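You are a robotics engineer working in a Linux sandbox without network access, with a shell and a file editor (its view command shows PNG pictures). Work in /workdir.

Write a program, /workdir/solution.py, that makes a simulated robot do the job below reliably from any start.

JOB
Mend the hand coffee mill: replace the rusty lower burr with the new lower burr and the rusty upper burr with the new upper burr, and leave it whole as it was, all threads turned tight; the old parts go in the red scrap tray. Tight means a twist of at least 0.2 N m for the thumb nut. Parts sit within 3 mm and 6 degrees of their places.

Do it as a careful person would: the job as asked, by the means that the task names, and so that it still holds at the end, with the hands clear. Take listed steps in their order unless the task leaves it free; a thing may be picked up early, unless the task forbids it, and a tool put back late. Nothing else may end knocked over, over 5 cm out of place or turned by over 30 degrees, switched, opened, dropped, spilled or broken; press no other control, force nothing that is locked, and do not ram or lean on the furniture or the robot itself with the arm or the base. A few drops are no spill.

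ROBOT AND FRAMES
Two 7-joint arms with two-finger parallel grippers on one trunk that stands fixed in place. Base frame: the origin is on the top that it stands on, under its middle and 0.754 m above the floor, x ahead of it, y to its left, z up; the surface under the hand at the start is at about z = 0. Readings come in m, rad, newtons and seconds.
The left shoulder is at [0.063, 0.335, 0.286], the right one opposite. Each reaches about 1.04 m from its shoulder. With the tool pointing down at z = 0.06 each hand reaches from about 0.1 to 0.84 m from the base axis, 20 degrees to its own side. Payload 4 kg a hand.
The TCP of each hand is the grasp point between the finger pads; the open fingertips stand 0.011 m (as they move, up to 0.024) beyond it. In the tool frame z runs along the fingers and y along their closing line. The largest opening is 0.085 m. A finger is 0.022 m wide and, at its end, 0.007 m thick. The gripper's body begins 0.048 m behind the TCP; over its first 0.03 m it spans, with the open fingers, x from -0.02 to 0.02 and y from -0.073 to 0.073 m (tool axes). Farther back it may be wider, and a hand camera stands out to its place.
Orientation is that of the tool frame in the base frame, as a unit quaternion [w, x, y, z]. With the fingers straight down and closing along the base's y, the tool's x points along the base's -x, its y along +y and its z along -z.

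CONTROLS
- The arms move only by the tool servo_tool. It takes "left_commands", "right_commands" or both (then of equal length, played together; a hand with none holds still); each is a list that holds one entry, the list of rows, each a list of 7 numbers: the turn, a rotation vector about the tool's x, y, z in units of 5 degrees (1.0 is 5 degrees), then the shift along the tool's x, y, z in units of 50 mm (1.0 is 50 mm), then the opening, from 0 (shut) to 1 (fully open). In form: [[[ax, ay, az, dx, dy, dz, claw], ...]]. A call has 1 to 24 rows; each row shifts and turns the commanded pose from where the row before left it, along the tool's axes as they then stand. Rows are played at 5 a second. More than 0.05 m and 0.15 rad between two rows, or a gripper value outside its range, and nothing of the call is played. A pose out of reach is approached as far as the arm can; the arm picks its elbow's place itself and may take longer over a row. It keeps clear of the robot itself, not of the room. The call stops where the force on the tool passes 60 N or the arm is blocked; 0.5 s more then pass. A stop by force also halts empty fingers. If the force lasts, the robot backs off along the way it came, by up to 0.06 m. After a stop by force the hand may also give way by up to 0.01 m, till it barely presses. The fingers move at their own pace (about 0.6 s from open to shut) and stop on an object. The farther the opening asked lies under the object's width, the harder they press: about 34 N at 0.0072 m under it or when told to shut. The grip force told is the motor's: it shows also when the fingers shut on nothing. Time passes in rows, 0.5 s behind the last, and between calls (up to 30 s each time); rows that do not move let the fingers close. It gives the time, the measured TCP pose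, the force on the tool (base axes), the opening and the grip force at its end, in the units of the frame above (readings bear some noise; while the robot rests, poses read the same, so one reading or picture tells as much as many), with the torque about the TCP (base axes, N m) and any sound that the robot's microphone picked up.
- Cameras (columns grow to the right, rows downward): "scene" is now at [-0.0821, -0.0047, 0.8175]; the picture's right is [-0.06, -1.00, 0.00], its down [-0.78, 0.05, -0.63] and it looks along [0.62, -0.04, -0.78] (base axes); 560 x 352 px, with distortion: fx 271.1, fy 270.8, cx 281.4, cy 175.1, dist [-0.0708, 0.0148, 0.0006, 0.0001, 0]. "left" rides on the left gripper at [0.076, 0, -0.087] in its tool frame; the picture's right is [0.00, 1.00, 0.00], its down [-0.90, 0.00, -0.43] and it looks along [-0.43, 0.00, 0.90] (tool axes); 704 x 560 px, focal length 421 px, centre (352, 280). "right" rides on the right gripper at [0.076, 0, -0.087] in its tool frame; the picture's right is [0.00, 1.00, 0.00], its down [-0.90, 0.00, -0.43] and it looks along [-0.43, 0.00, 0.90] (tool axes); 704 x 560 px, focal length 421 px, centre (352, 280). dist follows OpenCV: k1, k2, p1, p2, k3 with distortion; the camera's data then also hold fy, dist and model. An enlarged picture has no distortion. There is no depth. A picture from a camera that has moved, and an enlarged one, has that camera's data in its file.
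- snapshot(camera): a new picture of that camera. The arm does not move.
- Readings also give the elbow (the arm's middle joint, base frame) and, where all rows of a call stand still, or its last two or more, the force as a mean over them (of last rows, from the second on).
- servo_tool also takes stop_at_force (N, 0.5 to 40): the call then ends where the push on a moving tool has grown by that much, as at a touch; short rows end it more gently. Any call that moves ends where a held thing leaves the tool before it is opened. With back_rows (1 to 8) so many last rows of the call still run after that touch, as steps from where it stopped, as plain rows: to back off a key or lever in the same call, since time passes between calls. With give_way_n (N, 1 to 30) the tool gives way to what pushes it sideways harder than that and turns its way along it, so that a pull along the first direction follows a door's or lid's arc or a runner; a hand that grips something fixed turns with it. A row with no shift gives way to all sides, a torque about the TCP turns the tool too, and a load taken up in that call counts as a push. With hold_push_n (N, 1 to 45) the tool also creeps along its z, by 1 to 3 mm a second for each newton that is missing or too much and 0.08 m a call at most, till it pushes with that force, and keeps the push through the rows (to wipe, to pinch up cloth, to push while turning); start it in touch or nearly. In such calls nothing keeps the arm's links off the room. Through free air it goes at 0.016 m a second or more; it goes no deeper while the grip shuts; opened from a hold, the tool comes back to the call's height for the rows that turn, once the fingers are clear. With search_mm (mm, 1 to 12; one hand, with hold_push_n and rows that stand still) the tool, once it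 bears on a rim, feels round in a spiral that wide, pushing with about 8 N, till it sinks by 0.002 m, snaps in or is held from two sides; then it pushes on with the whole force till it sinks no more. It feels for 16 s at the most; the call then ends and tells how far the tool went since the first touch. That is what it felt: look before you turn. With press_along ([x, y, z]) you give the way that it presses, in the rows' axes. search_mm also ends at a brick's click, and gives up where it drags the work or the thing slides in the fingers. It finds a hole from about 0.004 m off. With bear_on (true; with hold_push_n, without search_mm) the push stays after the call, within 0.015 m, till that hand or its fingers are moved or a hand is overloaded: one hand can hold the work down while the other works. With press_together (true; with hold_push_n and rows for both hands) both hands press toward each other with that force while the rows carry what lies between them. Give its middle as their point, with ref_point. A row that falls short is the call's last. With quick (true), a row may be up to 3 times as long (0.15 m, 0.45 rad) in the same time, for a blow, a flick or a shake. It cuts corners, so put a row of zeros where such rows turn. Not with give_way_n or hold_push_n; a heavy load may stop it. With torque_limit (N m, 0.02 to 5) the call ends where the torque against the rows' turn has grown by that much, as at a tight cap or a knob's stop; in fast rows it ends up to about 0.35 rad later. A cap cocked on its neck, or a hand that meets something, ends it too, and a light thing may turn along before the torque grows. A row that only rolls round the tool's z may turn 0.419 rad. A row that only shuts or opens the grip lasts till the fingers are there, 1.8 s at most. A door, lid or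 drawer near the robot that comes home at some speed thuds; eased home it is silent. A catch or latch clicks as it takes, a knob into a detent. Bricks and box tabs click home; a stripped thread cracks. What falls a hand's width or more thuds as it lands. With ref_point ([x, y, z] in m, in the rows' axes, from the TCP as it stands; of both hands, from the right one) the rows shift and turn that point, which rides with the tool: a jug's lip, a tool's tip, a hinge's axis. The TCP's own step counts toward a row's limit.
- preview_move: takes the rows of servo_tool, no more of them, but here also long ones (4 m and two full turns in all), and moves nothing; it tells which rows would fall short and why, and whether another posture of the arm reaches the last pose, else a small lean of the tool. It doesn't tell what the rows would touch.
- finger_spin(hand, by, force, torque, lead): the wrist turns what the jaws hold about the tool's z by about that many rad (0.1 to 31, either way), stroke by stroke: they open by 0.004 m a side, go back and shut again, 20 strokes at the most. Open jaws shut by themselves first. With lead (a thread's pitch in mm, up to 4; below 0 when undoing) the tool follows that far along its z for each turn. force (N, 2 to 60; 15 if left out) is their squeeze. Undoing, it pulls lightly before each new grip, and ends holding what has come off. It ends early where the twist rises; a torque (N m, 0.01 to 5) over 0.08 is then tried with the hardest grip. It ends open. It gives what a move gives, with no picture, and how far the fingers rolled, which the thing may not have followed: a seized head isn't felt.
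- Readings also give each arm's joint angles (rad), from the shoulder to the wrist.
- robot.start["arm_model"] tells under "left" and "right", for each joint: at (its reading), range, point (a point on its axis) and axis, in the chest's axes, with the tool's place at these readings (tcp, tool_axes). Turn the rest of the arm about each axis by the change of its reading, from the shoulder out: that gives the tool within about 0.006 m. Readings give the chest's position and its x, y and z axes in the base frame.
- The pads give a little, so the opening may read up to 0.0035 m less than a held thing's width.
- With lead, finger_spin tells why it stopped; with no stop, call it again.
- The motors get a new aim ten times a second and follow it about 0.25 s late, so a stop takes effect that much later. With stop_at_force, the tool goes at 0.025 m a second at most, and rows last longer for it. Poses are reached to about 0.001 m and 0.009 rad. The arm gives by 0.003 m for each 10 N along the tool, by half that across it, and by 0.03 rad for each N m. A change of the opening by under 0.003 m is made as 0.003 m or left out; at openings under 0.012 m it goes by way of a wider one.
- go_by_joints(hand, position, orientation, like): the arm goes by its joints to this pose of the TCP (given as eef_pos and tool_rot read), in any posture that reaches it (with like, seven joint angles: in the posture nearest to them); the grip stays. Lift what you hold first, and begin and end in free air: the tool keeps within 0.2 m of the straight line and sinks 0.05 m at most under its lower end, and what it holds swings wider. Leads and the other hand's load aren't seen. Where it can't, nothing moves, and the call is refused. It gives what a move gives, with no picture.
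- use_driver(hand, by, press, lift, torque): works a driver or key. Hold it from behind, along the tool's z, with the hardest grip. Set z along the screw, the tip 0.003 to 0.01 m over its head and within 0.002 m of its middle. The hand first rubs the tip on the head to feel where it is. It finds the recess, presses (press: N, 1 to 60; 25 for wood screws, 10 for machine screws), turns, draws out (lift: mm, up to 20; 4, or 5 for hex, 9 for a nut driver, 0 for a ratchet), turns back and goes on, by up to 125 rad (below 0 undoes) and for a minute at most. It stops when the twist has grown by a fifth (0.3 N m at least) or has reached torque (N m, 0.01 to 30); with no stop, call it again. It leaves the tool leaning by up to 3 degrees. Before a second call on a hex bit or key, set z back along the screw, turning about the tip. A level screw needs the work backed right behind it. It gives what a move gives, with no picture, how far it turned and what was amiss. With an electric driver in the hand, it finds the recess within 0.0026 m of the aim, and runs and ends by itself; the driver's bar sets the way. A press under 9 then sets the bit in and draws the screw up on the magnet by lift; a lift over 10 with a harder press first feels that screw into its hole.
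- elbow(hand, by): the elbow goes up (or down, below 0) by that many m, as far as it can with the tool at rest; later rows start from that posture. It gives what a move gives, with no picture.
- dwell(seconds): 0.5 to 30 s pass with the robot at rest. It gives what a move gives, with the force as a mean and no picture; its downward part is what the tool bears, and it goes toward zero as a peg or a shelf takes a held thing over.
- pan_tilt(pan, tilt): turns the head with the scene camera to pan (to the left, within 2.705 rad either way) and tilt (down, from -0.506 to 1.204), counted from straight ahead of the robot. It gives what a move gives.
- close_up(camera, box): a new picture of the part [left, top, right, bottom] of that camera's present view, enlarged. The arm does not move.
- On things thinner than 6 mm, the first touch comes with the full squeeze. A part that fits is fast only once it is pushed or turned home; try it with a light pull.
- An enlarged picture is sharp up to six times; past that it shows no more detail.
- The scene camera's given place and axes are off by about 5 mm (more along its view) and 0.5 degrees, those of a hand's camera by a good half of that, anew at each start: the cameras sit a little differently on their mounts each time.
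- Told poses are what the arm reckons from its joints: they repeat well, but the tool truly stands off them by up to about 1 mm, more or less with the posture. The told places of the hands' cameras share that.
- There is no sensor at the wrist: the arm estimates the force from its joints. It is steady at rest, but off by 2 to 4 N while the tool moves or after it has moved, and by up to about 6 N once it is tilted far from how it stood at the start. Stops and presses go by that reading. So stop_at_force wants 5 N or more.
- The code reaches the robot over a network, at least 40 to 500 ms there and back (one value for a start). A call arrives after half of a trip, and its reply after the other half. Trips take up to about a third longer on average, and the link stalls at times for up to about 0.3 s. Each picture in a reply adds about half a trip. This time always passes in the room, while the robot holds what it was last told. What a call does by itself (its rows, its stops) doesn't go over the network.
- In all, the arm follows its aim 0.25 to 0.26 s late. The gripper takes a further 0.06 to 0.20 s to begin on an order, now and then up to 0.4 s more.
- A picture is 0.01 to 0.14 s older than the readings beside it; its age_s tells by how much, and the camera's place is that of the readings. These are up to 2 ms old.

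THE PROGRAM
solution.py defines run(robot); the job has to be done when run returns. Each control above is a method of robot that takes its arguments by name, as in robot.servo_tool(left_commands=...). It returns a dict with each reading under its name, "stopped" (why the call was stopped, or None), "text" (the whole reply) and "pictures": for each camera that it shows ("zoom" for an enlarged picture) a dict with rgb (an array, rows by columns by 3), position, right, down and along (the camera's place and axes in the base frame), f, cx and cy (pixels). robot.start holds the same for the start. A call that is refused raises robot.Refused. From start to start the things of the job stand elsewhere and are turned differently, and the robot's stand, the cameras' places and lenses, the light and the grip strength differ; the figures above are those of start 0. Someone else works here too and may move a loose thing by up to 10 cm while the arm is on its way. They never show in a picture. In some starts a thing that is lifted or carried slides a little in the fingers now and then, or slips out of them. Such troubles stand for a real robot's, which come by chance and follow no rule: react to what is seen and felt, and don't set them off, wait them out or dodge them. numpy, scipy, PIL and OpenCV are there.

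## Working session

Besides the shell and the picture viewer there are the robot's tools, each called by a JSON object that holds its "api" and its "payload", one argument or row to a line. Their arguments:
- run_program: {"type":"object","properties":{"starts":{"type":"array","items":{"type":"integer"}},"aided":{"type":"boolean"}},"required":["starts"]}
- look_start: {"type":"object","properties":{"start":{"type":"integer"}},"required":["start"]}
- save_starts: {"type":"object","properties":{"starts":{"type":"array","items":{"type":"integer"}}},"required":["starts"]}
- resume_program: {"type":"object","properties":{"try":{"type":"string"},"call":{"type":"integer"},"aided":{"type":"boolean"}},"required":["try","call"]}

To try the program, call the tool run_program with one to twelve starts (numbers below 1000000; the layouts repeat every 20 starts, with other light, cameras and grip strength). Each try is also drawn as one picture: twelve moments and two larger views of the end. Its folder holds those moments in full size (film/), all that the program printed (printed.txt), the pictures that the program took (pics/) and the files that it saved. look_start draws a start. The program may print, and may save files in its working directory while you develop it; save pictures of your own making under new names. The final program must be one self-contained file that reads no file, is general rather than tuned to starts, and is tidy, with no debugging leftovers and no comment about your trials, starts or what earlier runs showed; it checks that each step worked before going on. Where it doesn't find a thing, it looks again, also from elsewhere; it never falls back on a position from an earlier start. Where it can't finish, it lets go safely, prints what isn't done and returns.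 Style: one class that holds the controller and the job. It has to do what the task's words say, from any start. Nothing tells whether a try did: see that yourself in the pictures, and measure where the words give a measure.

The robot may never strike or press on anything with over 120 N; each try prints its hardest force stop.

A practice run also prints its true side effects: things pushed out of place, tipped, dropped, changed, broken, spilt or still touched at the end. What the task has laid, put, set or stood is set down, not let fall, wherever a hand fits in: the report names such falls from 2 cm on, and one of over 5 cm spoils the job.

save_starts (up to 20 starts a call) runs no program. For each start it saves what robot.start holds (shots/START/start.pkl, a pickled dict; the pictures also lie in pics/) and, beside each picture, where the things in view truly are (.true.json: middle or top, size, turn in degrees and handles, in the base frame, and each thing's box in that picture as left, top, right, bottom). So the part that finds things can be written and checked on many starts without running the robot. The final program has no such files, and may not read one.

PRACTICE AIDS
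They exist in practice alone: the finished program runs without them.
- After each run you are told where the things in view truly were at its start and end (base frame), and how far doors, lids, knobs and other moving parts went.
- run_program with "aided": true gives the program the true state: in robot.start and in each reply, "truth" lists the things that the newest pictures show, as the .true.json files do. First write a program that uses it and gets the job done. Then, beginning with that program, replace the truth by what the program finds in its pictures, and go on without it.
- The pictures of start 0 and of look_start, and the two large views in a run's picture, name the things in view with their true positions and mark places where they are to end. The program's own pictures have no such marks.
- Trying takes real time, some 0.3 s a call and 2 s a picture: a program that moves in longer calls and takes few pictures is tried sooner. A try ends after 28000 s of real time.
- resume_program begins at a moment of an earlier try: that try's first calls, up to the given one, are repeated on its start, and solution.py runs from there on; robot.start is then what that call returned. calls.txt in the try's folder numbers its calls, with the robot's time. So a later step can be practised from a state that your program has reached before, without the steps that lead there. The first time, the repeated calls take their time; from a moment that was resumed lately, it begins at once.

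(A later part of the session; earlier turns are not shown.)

```bash
cd /workdir; ls; ls dev; wc -l dev/core.py; sed -n 1,330p dev/core.py
```

```text
__pycache__
dev
pics
runs
shots
solution.py
start0
arm.py
axis.py
base.py
core.py
core_012.py
core_013.py
core_016.py
core_017.py
core_018.py
core_019.py
core_020.py
core_old.py
e.py
ed.py
ev.py
lg.sh
lies.py
mk.sh
mont.py
nutset.pkl
nutset.py
off.py
rect.py
t1.py
t2.py
tail.py
1348 dev/core.py
"""Mend a hand coffee mill: take it apart, swap both burrs and build it up again.

All parts sit on one upright shaft. Burrs and housing are held with the hand
tilted, so that the shaft passes in front of the palm. Things are found by
fitting their edges to the pictures of the hand cameras.

Poses are 4 x 4 matrices in the base frame; lengths are in m, angles in degrees.
A thing's origin is the middle of its foot (for the crank: of its hub).
"""
from types import SimpleNamespace

import cv2
import numpy as np
from numpy.linalg import inv, norm
from scipy.ndimage import gaussian_filter1d
from scipy.spatial import ConvexHull, Delaunay, cKDTree
from scipy.spatial.transform import Rotation

MM = 0.001
UP = np.array([0.0, 0.0, 1.0])
FULL_OPENING = 0.085


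def shift(x=0.0, y=0.0, z=0.0):
    pose = np.eye(4)
    pose[:3, 3] = x, y, z
    return pose


def turn(x=0.0, y=0.0, z=0.0):
    pose = np.eye(4)
    pose[:3, :3] = Rotation.from_rotvec([x, y, z], degrees=True).as_matrix()
    return pose


def turn_of(pose):
    return Rotation.from_matrix(pose[:3, :3]).as_rotvec(degrees=True)


def yaw_of(pose):
    return np.degrees(np.arctan2(-pose[0, 1], pose[1, 1]))


def lean_of(pose):
    return np.degrees(np.arccos(np.clip(pose[2, 2], -1, 1)))


def wrap(angle):
    return (angle + 180) % 360 - 180


def apply(pose, points):
    return points @ pose[:3, :3].T + pose[:3, 3]


def nudge(pose, by, angles=(0, 0, 0)):
    """Shift a pose and turn it about its own origin, both in base axes."""
    return shift(*(pose[:3, 3] + by)) @ turn(*angles) @ shift(*-pose[:3, 3]) @ pose


def attitude(heading, tilt):
    """Tool with its camera toward the heading, the fingers tilted that way."""
    return turn(z=heading) @ turn(y=-tilt) @ turn(x=180)


def ring(radius, z, count=48, wall=0, x=0):
    """Points, tangents and facing of a round edge, given in mm.

    A top edge faces up; one at the foot of a wall faces out (1) or in (-1).
    """
    angles = np.linspace(0, 2 * np.pi, count, endpoint=False)
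    out = np.column_stack([np.cos(angles), np.sin(angles), np.zeros(count)])
    facing = wall * out if wall else np.tile(UP, (count, 1))
    return np.stack([(radius * out + [x, 0, z]) * MM, np.cross(UP, out), facing], 1)


def line(start, end, count=20, wall=0):
    """The same for a straight edge; the outside lies to its right."""
    along = np.subtract(end, start) / norm(np.subtract(end, start))
    facing = wall * np.cross(along, UP) if wall else UP
    return np.array([[p * MM, along, facing] for p in np.linspace(start, end, count)])


def oblong(x, y, z, count=20, wall=0):
    """The same for an oblong with these half sides, less its corners."""
    u, v = x - 9, y - 9
    return np.vstack([line((s * u, s * y, z), (-s * u, s * y, z), count, wall) for s in (-1, 1)]
                     + [line((s * x, -s * v, z), (s * x, s * v, z), count, wall) for s in (-1, 1)])


def lathe(*profile, x=0):
    """Corners of a round, convex piece with these radii at these heights, in mm."""
    return np.vstack([ring(radius, z, 32, x=x)[:, 0] for radius, z in profile])


def creases(hull):
    """Points along the edges of a convex piece, with the tangent and both faces' normals."""
    for face, neighbours in enumerate(hull.neighbors):
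        for other in neighbours[neighbours > face]:
            a, b = hull.points[np.intersect1d(hull.simplices[face], hull.simplices[other])]
            for point in np.linspace(a, b, 3 + int(norm(b - a) / 0.003))[1:-1]:
                yield point, (b - a) / norm(b - a), *hull.equations[[face, other], :3]


def fingertip(opening):
    """How far the fingers reach beyond the TCP."""
    return np.sqrt(0.0571 ** 2 - (opening / 2 - 0.0055) ** 2) - 0.0328


def shape(edges, face=None, bulk=(), sag=0, tilt=0, tcp=(0, 0, 0), **more):
    """An upright thing's edges, points of its own colour and points the hand must avoid."""
    sagging = turn(y=-sag)[:3, :3].T
    return SimpleNamespace(
        edges=np.vstack(edges) @ sagging, face=np.vstack(face or edges)[:, 0] @ sagging,
        bulk=np.vstack([*edges, *bulk])[:, 0] @ sagging, sag=sag,
        grip=shift(*np.multiply(tcp, MM)) @ attitude(0, tilt), lean=0, lying=np.eye(4), hulls=(),
        **{"yaws": (0,), "snug": 0, "midway": 90, **more})


def varied(kind, **changes):
    return SimpleNamespace(**{**vars(kind), **changes})


def fallen(part, lean=0, pinch=(0, 0, 0), width=0, depth=0, tilt=-40, side=0):
    """The shape of a part that lies with its top leaning toward x, and how it is then gripped."""
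    lying = turn(y=lean) @ turn(z=side)
    corners = apply(lying, np.vstack(part.pieces))
    low, high = corners.min(0), corners.max(0)
    lying = shift(*-(low + high)[:2] / 2, -low[2]) @ lying
    hulls = [ConvexHull(apply(lying, piece)) for piece in part.pieces]
    edges = [np.array(list(creases(hull))) for hull in hulls]
    face = 0.8 * edges[0][:, 0] + 0.2 * edges[0][:, 0].mean(0)
    return varied(
        part, lean=lean, lying=lying, hulls=hulls, edges=np.vstack(edges), foot=0.01,
        face=face[::len(face) // 24], bulk=np.vstack([hull.points for hull in hulls]),
        yaws=range(0, 360, 15) if lean % 180 or len(part.yaws) > 1 else (0,),
        grip=(shift(*apply(lying, np.multiply(pinch, MM))) @ attitude(0, tilt)
              @ shift(z=depth * MM - fingertip(width * MM))),
        width=width * MM, opening=min(width * MM + 0.014, FULL_OPENING))


# seat: height of a part's foot over the mill's foot; foot: radius it stands on;
# sag: how it tips when loose; tilt, tcp, width, opening: how it is gripped;
# aside: how far from the mill it waits; back: how far it is held back to see past it;
# snug: how much its measured place tells about the shaft's;
# pieces: its convex solids, the first of its colour; rests: other ways it can lie.
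LOWER_BURR = shape(
    [ring(27.9, 12.3, 72), ring(28, 0, wall=1), ring(5.5, 12, 32), ring(5.5, 0, 16, -1)],
    [ring(23, 12, 16), ring(13, 12, 8)], colour="steel", seat=0.104, foot=0.027, snug=0.4,
    tilt=50, tcp=(-6.5, 0, 23), width=0.055, opening=0.074, aside=0.17, back=0.14,
    pieces=[lathe((28, 0), (28, 12.3)), lathe((5.5, 0), (5.5, 12.3))],
    rests=[(90, (0, 0, 17.5), 55, 11), (180, (0, 0, -5), 55, 11)])
UPPER_BURR = shape(
    [ring(28, 12, 72), ring(28, 1, wall=1), ring(13, 22, 24), ring(5.5, 22, 32)],
    [ring(23, 12, 16), ring(10, 22, 8)], colour="steel", seat=0.117, foot=0.027, snug=0.4,
    tilt=50, tcp=(-6.5, 0, 23), width=0.055, opening=0.074, aside=0.17, back=0.14,
    pieces=[lathe((28, 0), (28, 12)), lathe((13, 12), (13, 22)), lathe((5.5, 0), (5.5, 22))],
    rests=[(90, (0, 0, 17.5), 55, 11), (180, (0, 0, 0), 55, 11)])
HOUSING = shape(
    [ring(27, 70), ring(20.7, 70), ring(39, 44), ring(39, 0, wall=1)],
    [ring(34, 48, 16), ring(24, 70, 8)], colour="iron", seat=0.092, foot=0.039,
    tilt=50, tcp=(-6.5, 0, 76.5), width=0.054, opening=0.076, aside=0.28, back=0.14,
    pieces=[lathe((39, 0), (39, 44), (27, 53.5)), lathe((27, 50), (27, 70)),
            lathe((20.7, 50), (20.7, 70)), lathe((35, 0), (35, 9))],
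    rests=[(90, (0, 0, 33), 78, 7), (180, (0, 0, 22), 78, 8)])
HOPPER = shape(
    [ring(44.9, 54, 72), ring(41.9, 54, 72), ring(44.9, 38, 24, 1)],
    [ring(42, 54, 16), ring(30, 54, 8)], colour="brass", seat=0.152, foot=0.02,
    tcp=(0, -42.8, 65), width=0.0045, opening=0.016, aside=0.15, back=0.04,
    pieces=[lathe((18, 10), (45, 36), (45, 54)), lathe((18, 0), (18, 11)),
            lathe((42, 50), (42, 54))],
    rests=[(54, (0, -42.8, 51), 4.5, 5, -25), (180, (0, 0, -1), 36, 5)])
CRANK_ARM = shape(
    [line((-15, side, 11.5), (-66, side, 11.5), 40) for side in (-7, 7)],
    bulk=[ring(13, 44, 12, x=-83)])
CRANK = shape(
    [ring(9, 14, 32), ring(4.35, 14, 32), ring(9, 0, 16, 1), CRANK_ARM.edges],
    [ring(6.5, 14, 8), line((-14, 0, 12), (-60, 0, 12), 10)], [ring(13, 44, 12, x=-83)],
    colour="iron", seat=0.212, foot=0.009, snug=0.8, sag=2, yaws=range(0, 360, 8),
    tcp=(-21, 0, 26.5), width=0.014, opening=0.036, aside=0.28, back=0,
    pieces=[np.array([(x, side * y, z) for x in (-6, -87.5) for side in (-1, 1)
                      for y, z in ((6, 4), (7, 5), (7, 11), (6, 12))]) * MM,
            lathe((9, 0), (9, 14)), lathe((7, 18), (13, 24.5), (13, 41), (9.5, 44), x=-82.5)],
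    rests=[*((80, (-83, 0, 32), 26, 6.5, -25, side) for side in (-90, 90)),
           (160, (-45, 0, 8), 14, 6, 0)], midway=135)
NUT = shape(
    [ring(14.2, 16, 64), ring(14.2, 5, 64, 1)], [ring(11, 17, 12), ring(5, 18, 6)],
    colour="brass", seat=0.226, foot=0.0075, snug=0.8,
    tcp=(0, 0, 27.5), width=0.028, opening=0.042, aside=0.11, back=0,
    pieces=[lathe((8, 3), (14.2, 5), (14.2, 15), (11, 18)), lathe((8, 0), (8, 4)),
            lathe((5.4, 0), (5.4, 4))],
    rests=[(90, (0, 0, 14), 28, 7), (180, (0, 0, 5), 28, 6.5)])
TRAY = shape(
    [oblong(75, 45, 25, wall=-1), oblong(75, 45, 1.5, wall=1), oblong(72, 42, 25, 10, 1)],
    [oblong(69, 39, 26, 6)], colour="red", foot=0.045, yaws=range(0, 180, 6))
CASE = shape([oblong(64, 64, 85, 30)])
BASE = shape(
    [ring(49.8, 92, 64), ring(34.2, 97.5, 48)], [ring(44, 92, 24)],
    [CASE.edges, oblong(75, 75, 10, 30), ring(5, 238, 8)], colour="iron", seat=0.0, snug=0.2)
BOARD = shape([oblong(120, 340, 0, 60)])

SHAPES = {
    "base": BASE, "rusty lower burr": varied(LOWER_BURR, colour="rust", snug=0),
    "rusty upper burr": varied(UPPER_BURR, colour="rust", snug=0),
    "housing": HOUSING, "hopper": HOPPER, "crank": CRANK, "thumb nut": NUT,
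    "new lower burr": LOWER_BURR, "new upper burr": UPPER_BURR, "tray": TRAY}
MILL = list(SHAPES)[:7]

STEPS = [
    ("right", "thumb nut", "bench"), ("right", "crank", "bench"),
    ("left", "hopper", "bench"), ("left", "housing", "bench"),
    ("left", "rusty upper burr", "tray"), ("left", "rusty lower burr", "tray"),
    ("right", "new lower burr", "mill"), ("right", "new upper burr", "mill"),
    ("left", "housing", "mill"), ("left", "hopper", "mill"),
    ("right", "crank", "mill"), ("right", "thumb nut", "mill")]

SIDE = {"left": 1, "right": -1}
OTHER = {"left": "right", "right": "left"}
HEADING = {"left": -90, "right": 70}
SHOULDER = np.array([0.063, 0.335, 0.286])
UPPER_ARM, FOREARM, WRIST_TO_TCP = 0.42, 0.314, 0.306
BOARD_TOP = 0.012
BOARD_HALF = np.array([0.12, 0.34])
TRAY_FLOOR = 0.004
SHAFT_SHOULDER = 0.224
SHAFT_TOP = 0.25
ON_SHAFT = 0.02
THREAD_PITCH = 0.00125
THREAD_LENGTH = 0.005
CRANK_MIDDLE = np.array([-0.044, 0.0, 0.0])
CRANK_DRAG = 0.7
STROKE = (-110, 190)
TWISTS = (0.3, 0.4)
MAKESHIFT_COST = 0.012
PLACE_TOLERANCE = 0.003
ATTEMPTS = 14


class MillMender:
    def __init__(self, robot):
        self.robot = robot
        self.reading = robot.start
        self.held = None
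        self.busy = "right"
        self.attempt = 0
        self.mishap = False
        self.upset = False
        self.aim = {hand: self.tool(hand) for hand in SIDE}
        self.opening = dict.fromkeys(SIDE, FULL_OPENING)
        self.first_view = {hand: self.view_of(hand, robot.start["pictures"][hand]) for hand in SIDE}
        self.camera_error = {hand: np.eye(4) for hand in SIDE}
        self.shape = dict(SHAPES)
        self.place = {name: "mill" if name in MILL else "bench" for name in SHAPES}
        self.pose = {name: shift(z=BOARD_TOP + SHAPES[name].seat) for name in MILL}
        self.home = {}
        self.board = None
        self.crank_yaw = None
        self.nut_gap = 0.0
        self.height_doubt = 0.005
        self.last_view = None

    # ---------------------------------------------------------------- moving

    def tool(self, hand):
        w, x, y, z = self.reading[hand + "_tool_rot"]
        pose = shift(*self.reading[hand + "_eef_pos"])
        pose[:3, :3] = Rotation.from_quat([x, y, z, w]).as_matrix()
        return pose

    def width(self, hand):
        return self.reading[hand + "_gripper_width"]

    @staticmethod
    def from_shoulder(hand, point):
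        return point - SHOULDER * (1, SIDE[hand], 1)

    def bearing(self, hand, tool):
        x, y, _ = self.from_shoulder(hand, tool[:3, 3])
        return np.degrees(np.arctan2(y, x))

    def heading(self, hand, tool):
        """The tool's heading, counted within the range of the wrist."""
        middle = self.bearing(hand, tool)
        return middle + wrap(yaw_of(tool) + 180 - middle)

    def path(self, hand, start, goal, step, turn_step=7.5):
        """Poses on the way to the goal, turning the way that the wrist can."""
        swivel = self.heading(hand, goal) - self.heading(hand, start)
        swing = turn_of(inv(turn(z=swivel) @ start) @ goal)
        way = goal[:3, 3] - start[:3, 3]
        count = 1 + int(max(norm(way) / step, np.hypot(swivel, norm(swing)) / turn_step))
        return [nudge(start, k * way, (0, 0, k * swivel)) @ turn(*k * swing)
                for k in np.arange(1, count + 1) / count]

    def play(self, hand, poses, **options):
        """Lead the tool through the poses; tell whether it got to the last one."""
        claw = min(1.0, self.opening[hand] / FULL_OPENING)
        steps = [inv(a) @ b for a, b in zip([self.aim[hand], *poses], poses)]
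        rows = np.round([[*turn_of(s) / 5, *s[:3, 3] / 0.05, claw] for s in steps], 6)
        for first in range(0, len(rows), 24):
            commands = {hand + "_commands": [rows[first:first + 24].tolist()]}
            self.reading = self.robot.servo_tool(**commands, **options)
            through = not self.reading["stopped"] and "out of reach" not in self.reading["text"]
            if not through:
                break
        miss = inv(poses[-1]) @ self.tool(hand)
        there = through and norm(miss[:3, 3]) < 0.003 and norm(turn_of(miss)) < 2
        self.aim[hand] = poses[-1] if there else self.tool(hand)
        self.follow_held(hand)
        return through

    def follow_held(self, hand):
        """Keep track of the part in the fingers and notice when it is gone."""
        self.busy = hand
        if not self.held or self.held.hand != hand:
            return
        name = self.held.name
        self.pose[name] = self.tool(hand) @ self.held.pose
        if ("left the tool" in (self.reading["stopped"] or "")
                or self.width(hand) < 0.2 * self.shape[name].width):
            self.note_release()
            raise RuntimeError(f"the {name} slipped out of the fingers")

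    def move(self, hand, goal, wary=False):
        """Move in a straight line through free air; if wary, slowly and only up to a touch."""
        step, options = 0.03 if self.held else 0.045, {}
        if wary:
            step, options = 0.01, {"stop_at_force": 12}
        if not self.play(hand, self.path(hand, self.aim[hand], goal, step), **options):
            raise RuntimeError(f"the {hand} hand did not get where it should")
```

```bash
cd /workdir; sed -n 330,760p dev/core.py
```

```text
            raise RuntimeError(f"the {hand} hand did not get where it should")

    def swing(self, hand, goal):
        """Move by the joints in short stretches, keeping the elbow up; where that fails, by rows."""
        side = SIDE[hand]
        upright = max(goal[2, 2], self.aim[hand][2, 2]) < -0.99
        way = self.path(hand, self.aim[hand], goal, 0.45, 360 if upright else 45)
        for pose in [*(self.within_reach(hand, [between]) for between in way[:-1]), goal]:
            bearing = np.radians(self.bearing(hand, pose))
            wrist = np.radians(self.heading(hand, pose)) - bearing
            try:
                self.reading = self.robot.go_by_joints(
                    hand=hand, position=pose[:3, 3].tolist(),
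                    orientation=np.roll(Rotation.from_matrix(pose[:3, :3]).as_quat(), 1).tolist(),
                    like=[-side * bearing, 0.4, 0, 1.5, 0, 1.2, -side * wrist])
                self.aim[hand] = self.tool(hand) if self.reading["stopped"] else pose
                self.follow_held(hand)
            except self.robot.Refused:
                self.play(hand, self.path(hand, self.aim[hand], pose, 0.03))
            if self.reading["stopped"]:
                raise RuntimeError(f"the {hand} hand did not get where it should")

    def within_reach(self, hand, poses):
        """The first of the poses that the arm reaches with ease, drawn nearer if none is."""
        drawn = [shift(*-back * self.from_shoulder(hand, pose[:3, 3])[:2]) @ pose
                 for back in (0, 0.15, 0.3) for pose in poses]
        return min(drawn, key=lambda pose: max(self.strain(hand, pose), 0.005))

    def raised(self, hand, tool):
        """The tool lifted clear of the bench, and set more upright where the arm needs that."""
        high = shift(z=max(0, self.safe_height() - tool[2, 3])) @ tool
        upright = shift(*high[:3, 3]) @ attitude(self.heading(hand, tool), 0)
        return min([high, *self.path(hand, high, upright, 1)], key=lambda p: self.strain(hand, p))

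    def travel(self, hand, goal):
        """Go up, across over everything on the bench, and down to the goal."""
        start = self.aim[hand]
        turning = norm(turn_of(inv(start) @ goal)) > 18
        if turning or norm((goal - start)[:2, 3]) > 0.03:
            if start[2, 3] < self.safe_height() - 0.003:
                self.move(hand, self.raised(hand, start))
            across = self.move if self.held and not turning else self.swing
            across(hand, self.raised(hand, goal))
        if not np.allclose(self.aim[hand], goal, atol=1e-4):
            wary = goal[2, 3] < SHAFT_TOP and (self.upset or self.cramped(hand, goal))
            self.move(hand, goal, wary)

    def safe_height(self):
        hanging = 0.035
        if self.held:
            hanging = max(hanging, (self.aim[self.held.hand] - self.pose[self.held.name])[2, 3])
        return SHAFT_TOP + 0.025 + hanging

    def feel(self, hand, by, ledges=(), force=7):
        """Move straight up or down until something resists; tell whether nothing did.

        The hand slows down at the ledges, the distances where a touch is likely.
        """
        start, gone, poses = self.aim[hand], 0.0, []
        while not poses or gone < abs(by):
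            slow = any(abs(gone - abs(ledge)) < 0.008 for ledge in ledges)
            gone = min(abs(by), gone + (0.0015 if slow else 0.005))
            poses.append(shift(z=np.sign(by) * gone) @ start)
        free = self.play(hand, poses, stop_at_force=force)
        if "on the row's line" in self.reading["text"]:
            self.aim[hand] = shift(z=(self.tool(hand) - start)[2, 3]) @ start
        return free

    def roll(self, hand, angle, pitch=0.0, **options):
        """Turn the tool about its own axis, following a thread of that pitch."""
        angles = np.linspace(0, angle, 2 + int(abs(angle) / 23))[1:]
        poses = [self.aim[hand] @ turn(z=a) @ shift(z=pitch * a / 360) for a in angles]
        return self.play(hand, poses, **options)

    def fingers(self, hand, opening):
        self.opening[hand] = opening
        self.play(hand, [self.aim[hand]])

    def stand_by(self, hand):
        """Take a hand out of the other one's way."""
        goal = shift(0.45, 0.37 * SIDE[hand], 0.36) @ attitude(-60 * SIDE[hand], 25)
        if norm((goal - self.aim[hand])[:3, 3]) > 0.02:
            self.travel(hand, goal)

    @staticmethod
    def hand_boxes(opening):
        """Low and high corners of boxes round fingers, palm, camera and wrist."""
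        half, tip = opening / 2, fingertip(opening)
        finger = np.array([
            [(-0.011, half, tip - 0.038), (0.011, half + 0.007, tip)],
            [(-0.008, half, tip - 0.042), (0.008, half + 0.014, tip - 0.006)],
            [(-0.018, half - 0.001, tip - 0.075), (0.018, half + 0.034, tip - 0.041)]])
        boxes = np.sort([
            *finger, *finger * [1, -1, 1],
            [(-0.02, -0.07, -0.09), (0.02, 0.07, -0.048)],
            [(-0.056, -0.04, -0.15), (0.04, 0.04, -0.083)],
            [(0.06, -0.025, -0.125), (0.098, 0.025, -0.095)],
            [(-0.05, -0.05, -0.36), (0.05, 0.05, -0.15)]], axis=1)
        return boxes[:, 0], boxes[:, 1]

    # ---------------------------------------------------------------- seeing

    def view_of(self, hand, picture):
        told = shift(*picture["position"])
        axes = np.column_stack([picture[key] for key in ("right", "down", "along")])
        told[:3, :3] = Rotation.from_matrix(axes).as_matrix()
        image = np.log(cv2.GaussianBlur(np.float32(picture["rgb"]), (0, 0), 0.7) + 10)
        return SimpleNamespace(
            hand=hand, image=image, told=told, tool=self.tool(hand), opening=self.width(hand),
            focus=picture["f"], centre=np.array([picture["cx"], picture["cy"]]) - 0.5,
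            load=self.bulk(self.held.name) if self.held else None)

    def camera(self, view):
        return view.told @ self.camera_error[view.hand]

    def project(self, view, points):
        local = apply(inv(self.camera(view)), points)
        return view.centre + view.focus * local[..., :2] / np.maximum(local[..., 2:], 0.01)

    @staticmethod
    def sample(image, pixels):
        x, y = np.float32(pixels[..., 0]), np.float32(pixels[..., 1])
        return cv2.remap(image, x, y, cv2.INTER_LINEAR, borderMode=cv2.BORDER_REPLICATE)

    def snapshot(self, hand):
        return self.view_of(hand, self.robot.snapshot(camera=hand)["pictures"][hand])

    def camera_mount(self, hand):
        return inv(self.first_view[hand].tool) @ self.first_view[hand].told

    def viewpoint(self, hand, target, heading, tilt, distance):
        """The tool pose from which the camera looks at the target."""
        tool = attitude(heading, tilt)
        return shift(*target - apply(tool @ self.camera_mount(hand), distance * UP)) @ tool

    def look_at(self, hand, target, heading, tilt, distance):
        """Aim the camera at the target, headed more straight ahead where the arm needs that."""
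        poses = [self.viewpoint(hand, target, k * heading, tilt, distance) for k in (1, 0.5, 0)]
        self.travel(hand, self.within_reach(hand, poses))

    def close_up(self, hand, points, margin=0.014):
        """An enlarged picture that takes in the points."""
        now = SimpleNamespace(**vars(self.first_view[hand]))
        now.told = self.tool(hand) @ self.camera_mount(hand)
        size = np.array(now.image.shape[1::-1])
        pixels = np.clip(self.project(now, points), 0, size)
        low, high = pixels.min(0), pixels.max(0)
        border = margin * now.focus / norm(points.mean(0) - now.told[:3, 3])
        half = size / 2 * np.clip(((high - low + 2 * border) / size).max(), 0.2, 0.9)
        middle = np.clip((low + high) / 2, half, size - half)
        box = [int(round(v)) for v in (*middle - half, *middle + half)]
        picture = self.robot.close_up(camera=hand, box=box)["pictures"]["zoom"]
        self.last_view = self.view_of(hand, picture)
        return self.last_view

    def in_sight(self, view, points):
        """Which points lie in the picture and are not hidden by the fingers or their load."""
        pixels = self.project(view, points)
        inside = ((pixels > 4) & (pixels < np.array(view.image.shape[1::-1]) - 5)).all(1)
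        if view.load is not None:
            inside &= Delaunay(self.project(view, view.load)).find_simplex(pixels) < 0
        eye = (inv(view.tool) @ self.camera(view))[:3, 3]
        rays = apply(inv(view.tool), points)[:, None] - eye + 1e-9
        low, high = (corners[:6] - eye for corners in self.hand_boxes(view.opening))
        a, b = (low - 0.001) / rays, (high + 0.001) / rays
        enter, leave = np.minimum(a, b).max(2), np.maximum(a, b).min(2)
        return inside & ~((enter < leave) & (enter < 1) & (leave > 0)).any(1)

    @staticmethod
    def showing(kind, eye):
        """The edge points of a shape that it shows to an eye at that place in its frame."""
        rays = kind.edges[:, 0] - eye
        front = np.einsum("nij,nj->ni", kind.edges[:, 2:], rays) < 0
        sharp = (kind.edges[:, 2] * kind.edges[:, -1]).sum(1) < 0.65
        seen = front.any(1) & (sharp | ~front.all(1)) if kind.hulls else front[:, 0]
        for hull in kind.hulls:
            closing = rays[seen] @ hull.equations[:, :3].T
            meeting = -(hull.equations @ [*eye, 1] + 0.3 * MM) / (closing + 1e-12)
            enter = np.where(closing < 0, meeting, 0).max(1)
            seen[seen.copy()] = enter > np.where(closing > 0, meeting, 1).min(1, initial=1)
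        return kind.edges[seen]

    def edges_near(self, view, kind, pose, band):
        """Look across each visible edge point for the four strongest picture edges.

        Gives how each point moves across its edge with the pose, and the
        distances (in m at the thing) and strengths of those picture edges.
        """
        edges = self.showing(kind, (inv(pose) @ self.camera(view))[:3, 3])
        points, tangents = apply(pose, edges[:, 0]), edges[:, 1] @ pose[:3, :3].T
        seen = self.in_sight(view, points)
        if seen.sum() < 12:
            return np.zeros((0, 6)), np.zeros((0, 4)), np.zeros((0, 4)), np.zeros(0)
        points, tangents = points[seen], tangents[seen]
        pixel = apply(inv(self.camera(view)), points)[:, 2].mean() / view.focus
        pixels = self.project(view, points)
        along = self.project(view, points + 1e-4 * tangents) - pixels
        along /= norm(along, axis=1, keepdims=True)
        across = along[:, ::-1] * [1, -1]
        motions = [*np.eye(3), *(np.cross(np.radians(a), points - pose[:3, 3]) for a in np.eye(3))]
        slopes = np.column_stack([
            ((self.project(view, points + 1e-4 * m) - pixels) * across).sum(1) for m in motions])
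        span = int(band / pixel) + 5
        scan = pixels[:, None] + np.arange(-span, span + 1)[:, None] * across[:, None]
        profile = np.mean([self.sample(view.image, scan + k * along[:, None])
                           for k in (-3, -1.5, 0, 1.5, 3)], axis=0)
        change = norm(gaussian_filter1d(profile, 0.8, axis=1, order=1), axis=2)
        before, here, after = change[:, :-2], change[:, 1:-1], change[:, 2:]
        peaks = np.where((here > before) & (here >= after), here, 0)
        fine = np.clip((after - before) / (2 * (2 * here - before - after) + 1e-9), -0.5, 0.5)
        best = np.argsort(-peaks, axis=1)[:, :4]
        offsets = best + 1 - span + np.take_along_axis(fine, best, 1)
        height = np.take_along_axis(peaks, best, 1)
        strength = height ** 2 / (height ** 2 + max(0.015, 3 * np.percentile(change, 30)) ** 2)
        slack = np.full(len(points), max(0.9 * pixel, 0.3 * MM))
        return slopes * 1e4 * pixel, offsets * pixel, strength, slack

    def fit(self, views, kind, guess, slide=0.005, rise=0.0003, lean=0.2, spin=0.0):
        """Fit a shape to pictures, within the given doubt about its pose.

        Gives the pose and the share of its edges that the pictures bear out.
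        """
        doubt = np.array([slide, slide, rise, lean, lean, spin])
        random = np.random.default_rng(0)
        total, pose = np.zeros(6), guess
        for band in (1.6 * slide, 0.5 * slide, 0.15 * slide):
            found = [self.edges_near(view, kind, pose, max(band, MM)) for view in views]
            slopes, offsets, strength, slack = (np.concatenate(part) for part in zip(*found))
            if len(slopes) < 20:
                return guess, 0.0
            slack = np.maximum(slack, 0.06 * band)[:, None]
            slopes, offsets = slopes * doubt / slack, offsets / slack
            odds = strength.ravel().astype(float) ** 2 + 1e-9
            draws = random.choice(odds.size, (400, 5), p=odds / odds.sum())
            steps = self.solve(slopes[draws // 4], offsets.ravel()[draws], 1.0, total)
            steps[0] = 0
            for keep in (20, 10, 5, 3, 1, 1):
                misses = offsets - (steps @ slopes.T)[:, :, None]
                match = strength * np.exp(-misses ** 2 / 2)
                merit = match.max(2).mean(1) - 0.006 * ((total + steps) ** 2).sum(1)
                match = match[np.argsort(-merit)[:keep]]
                targets = offsets[np.arange(len(offsets)), match.argmax(2)]
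                steps = self.solve(slopes[None], targets, 0.3 * match.max(2)[:, :, None], total)
            total = total + steps[0]
            pose = nudge(guess, (total * doubt)[:3], (total * doubt)[3:])
        return pose, float(match.max(2).mean())

    @staticmethod
    def solve(slopes, targets, weights, so_far):
        """Many weighted least-squares steps at once, each drawn toward the first guess."""
        weighted = np.swapaxes(slopes * weights, 1, 2)
        return np.linalg.solve(weighted @ slopes + np.eye(6),
                               weighted @ targets[:, :, None] - so_far[:, None])[:, :, 0]

    @staticmethod
    def colour_mask(view, colour):
        red, green, blue = np.moveaxis(view.image, 2, 0)
        grey = np.abs(red - blue) < 0.3
        light = green - np.percentile(green, 65)
        return np.float32({
            "steel": grey & (light > -0.5), "iron": grey & (light < -0.25),
            "brass": (green - blue > 0.55) & (red - green < 0.5),
            "rust": (red - green > 0.27) & (np.abs(green - blue - 0.4) < 0.17) & (light < -0.2),
            "red": (red - green > 0.55) & (green - blue < 0.2)}[colour])

    def spots(self, view, kind, level):
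        """Poses at that level where the picture has a patch of the shape's colour and size."""
        mask = self.colour_mask(view, kind.colour)
        rows, columns = np.nonzero(mask[::3, ::3])
        camera = self.camera(view)
        pixels = (3 * np.column_stack([columns, rows]) - view.centre) / view.focus
        rays = np.column_stack([pixels, np.ones(len(rows))]) @ camera[:3, :3].T
        rays = rays[rays[:, 2] < -0.4][:30000]
        if not len(rays):
            return []
        depth = (level + kind.face[0, 2] - camera[2, 3]) / rays[:, 2:]
        anchors = camera[:3, 3] + depth * rays
        around = self.surroundings(kind)
        found = []
        for yaw in kind.yaws:
            face, rim = apply(turn(z=yaw), kind.face), apply(turn(z=yaw), around)
            places = anchors - face[0]
            inner, outer = (self.sample(mask, self.project(view, places[:, None] + p)).mean(1)
                            for p in (face, rim))
            merit = inner - 0.7 * outer
            for _ in range(4):
                best = places[merit.argmax()]
                if merit.max() > 0.42:
                    tied = (merit > merit.max() - 0.03) & (norm(places - best, axis=1) < 0.015)
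                    found.append((merit.max(), shift(*places[tied].mean(0)) @ turn(z=yaw)))
                merit[norm(places - best, axis=1) < 0.03] = 0
        return [pose for _, pose in sorted(found, key=lambda item: -item[0])]

    @staticmethod
    def surroundings(kind):
        """Points a little outside the outline of a shape."""
        outward = ring(1, 0, 16, wall=1)[:, 2]
        return kind.bulk[(kind.bulk @ outward.T).argmax(0)] + 0.008 * outward

    def teeth(self, view, pose):
        """How strongly the face of a burr that lies in that pose shows 24 teeth."""
        points = np.array([ring(r, 0, 240)[:, 0] for r in np.arange(18, 26.5, 0.25)])
        light = self.sample(view.image[:, :, 1], self.project(view, apply(pose, points))).mean(0)
        fine, coarse = (gaussian_filter1d(light, blur, mode="wrap") for blur in (0.8, 4))
        return float(np.median(np.ptp((fine - coarse).reshape(24, 10), axis=1)))

    def coloured(self, view, kind, pose):
        """The share of a shape's visible face that has its colour."""
        face = apply(pose, kind.face)
        pixels = self.project(view, face[self.in_sight(view, face)])
        mask = self.colour_mask(view, kind.colour)
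        return self.sample(mask, pixels[None]).mean() if len(pixels) else 0.0

    # ------------------------------------------------------ where things are

    def bulk(self, name):
        return apply(self.pose[name], self.shape[name].bulk)

    def things_at(self, place):
        return [name for name in self.pose if self.place[name] == place]

    def landmark(self):
        """The part by which the mill is best measured as it now stands."""
        return next(name for name in ("hopper", "housing", "base") if self.place[name] == "mill")

    def seat(self, name):
        """Where a part belongs: where it was first seen on the mill, else round the shaft."""
        height = BOARD_TOP + SHAPES[name].seat + (self.nut_gap if name == "thumb nut" else 0)
        return shift(*self.home.get(name, self.pose["base"][:2, 3]), height)

    def off_axis(self, pose):
        return norm((pose - self.pose["base"])[:2, 3])

    def beyond_board(self, points, inset=0.0):
        """Level vectors from the board's edge, moved inward by the inset, out to the points."""
        local = apply(inv(self.board), points)[..., :2]
        half = BOARD_HALF - inset
        return (local - np.clip(local, -half, half)) @ self.board[:2, :2].T

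    def fence(self):
        """The x at which the free space before the board ends."""
        return apply(self.board, BOARD.bulk)[:, 0].min() - 0.08

    def over_tray(self, name, pose):
        if name == "tray" or "tray" not in self.pose:
            return False
        return (np.abs((inv(self.pose["tray"]) @ pose)[:2, 3]) < (0.056, 0.026)).all()

    @staticmethod
    def seated_poses(name, guess):
        """How a part can sit on the mill: upright, and the hopper also cocked in the housing."""
        cocked = shift(z=0.0345) @ turn(y=26) @ shift(z=-0.027)
        yaws = range(0, 360, 20) if name == "hopper" else ()
        return [guess, *(guess @ turn(z=yaw) @ cocked @ turn(z=-yaw) for yaw in yaws)]

    def resting_poses(self, name, guess):
        """How a thing can lie about there: on the board, beside it or leaning on its edge."""
        spot, upright = shift(*guess[:2, 3]), turn(z=yaw_of(guess))
        if self.over_tray(name, guess):
            return [shift(z=self.pose["tray"][2, 3] + TRAY_FLOOR) @ spot @ upright]
        doubt, foot, poses = 0.01, self.shape[name].foot, []
        out = self.beyond_board(guess[:3, 3], doubt)
        gap = norm(out) - doubt
        if gap < doubt:
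            poses.append(shift(z=BOARD_TOP))
        if gap > foot - doubt:
            poses.append(shift())
        if -doubt < gap < foot + doubt:
            lean = np.arctan(BOARD_TOP / (0.95 * foot + np.clip(gap, 0, foot)))
            axis = np.cross(UP, [*out / norm(out), 0])
            poses.append(shift(z=foot * np.sin(lean)) @ turn(*np.degrees(lean) * axis))
        return [spot @ pose @ upright for pose in poses]

    def note_axis(self, axis, trust=1.0):
        """Move the mill, with all that sits on it, toward a measured place of its shaft."""
        by = trust * (axis - self.pose["base"][:2, 3])
        for part in self.things_at("mill"):
            self.pose[part] = shift(*by) @ self.pose[part]

    def note(self, name, pose, place):
        """Record a measured pose. What sits on the mill or in the tray moves with it."""
        self.place[name] = place
        if place == "mill" and lean_of(pose) < 10:
            moved = self.off_axis(pose) > 0.006
            by = (pose - self.pose["base"])[:2, 3] * moved
            self.home = {part: place + by for part, place in self.home.items()}
            self.note_axis(pose[:2, 3], 1.0 if moved else SHAPES[name].snug)
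            if name != "base":
                self.pose[name] = shift(*pose[:2, 3], self.seat(name)[2, 3]) @ turn(z=yaw_of(pose))
            return
        for part in self.things_at(name):
            self.pose[part] = shift(*(pose - self.pose[name])[:3, 3]) @ self.pose[part]
        self.pose[name] = pose
        if self.over_tray(name, pose):
            self.place[name] = "tray"

    def note_grip(self, hand, name, pose):
        """The part is now held, in that pose in the tool's frame."""
        self.held = SimpleNamespace(hand=hand, name=name, pose=pose)
        self.place[name] = "hand"
        self.follow_held(hand)

    def note_release(self):
        """The held part now lies under where it left the fingers."""
        name, self.held = self.held.name, None
        pose = self.pose[name]
        if self.off_axis(pose) < ON_SHAFT:
            self.note(name, self.seat(name) @ turn(z=yaw_of(pose)), "mill")
        else:
            self.note(name, self.resting_poses(name, pose)[0], "bench")

    # --------------------------------------------------------------- finding

    def looks_like(self, view, name, kind, pose, share=0.35):
        """Whether a shape fitted on the bench has the colour, and a burr the teeth, it should."""
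        if name.startswith("new") and kind.lean % 180 == 0:
            toothed = ("lower" in name) == (kind.lean == 0)
            top = kind.bulk[:, 2].max() if kind.lean else 0.012
            if (self.teeth(view, pose @ shift(z=top)) > 0.007) != toothed:
                return False
        return self.coloured(view, kind, pose) > share

    def recognise(self, hand, name, guess, place):
        """Take a close look at the guessed pose and note the thing if it is about there."""
        kind = SHAPES[name]
        view = self.close_up(hand, apply(guess, kind.edges[:, 0]))
        poses = (self.seated_poses if place == "mill" else self.resting_poses)(name, guess)
        spin = 4.0 if len(kind.yaws) > 1 else 0.0
        fits = [self.fit([view], kind, p, 0.007, self.height_doubt, 0.2 + lean_of(p) / 8, spin)
                for p in poses]
        if place == "mill":
```

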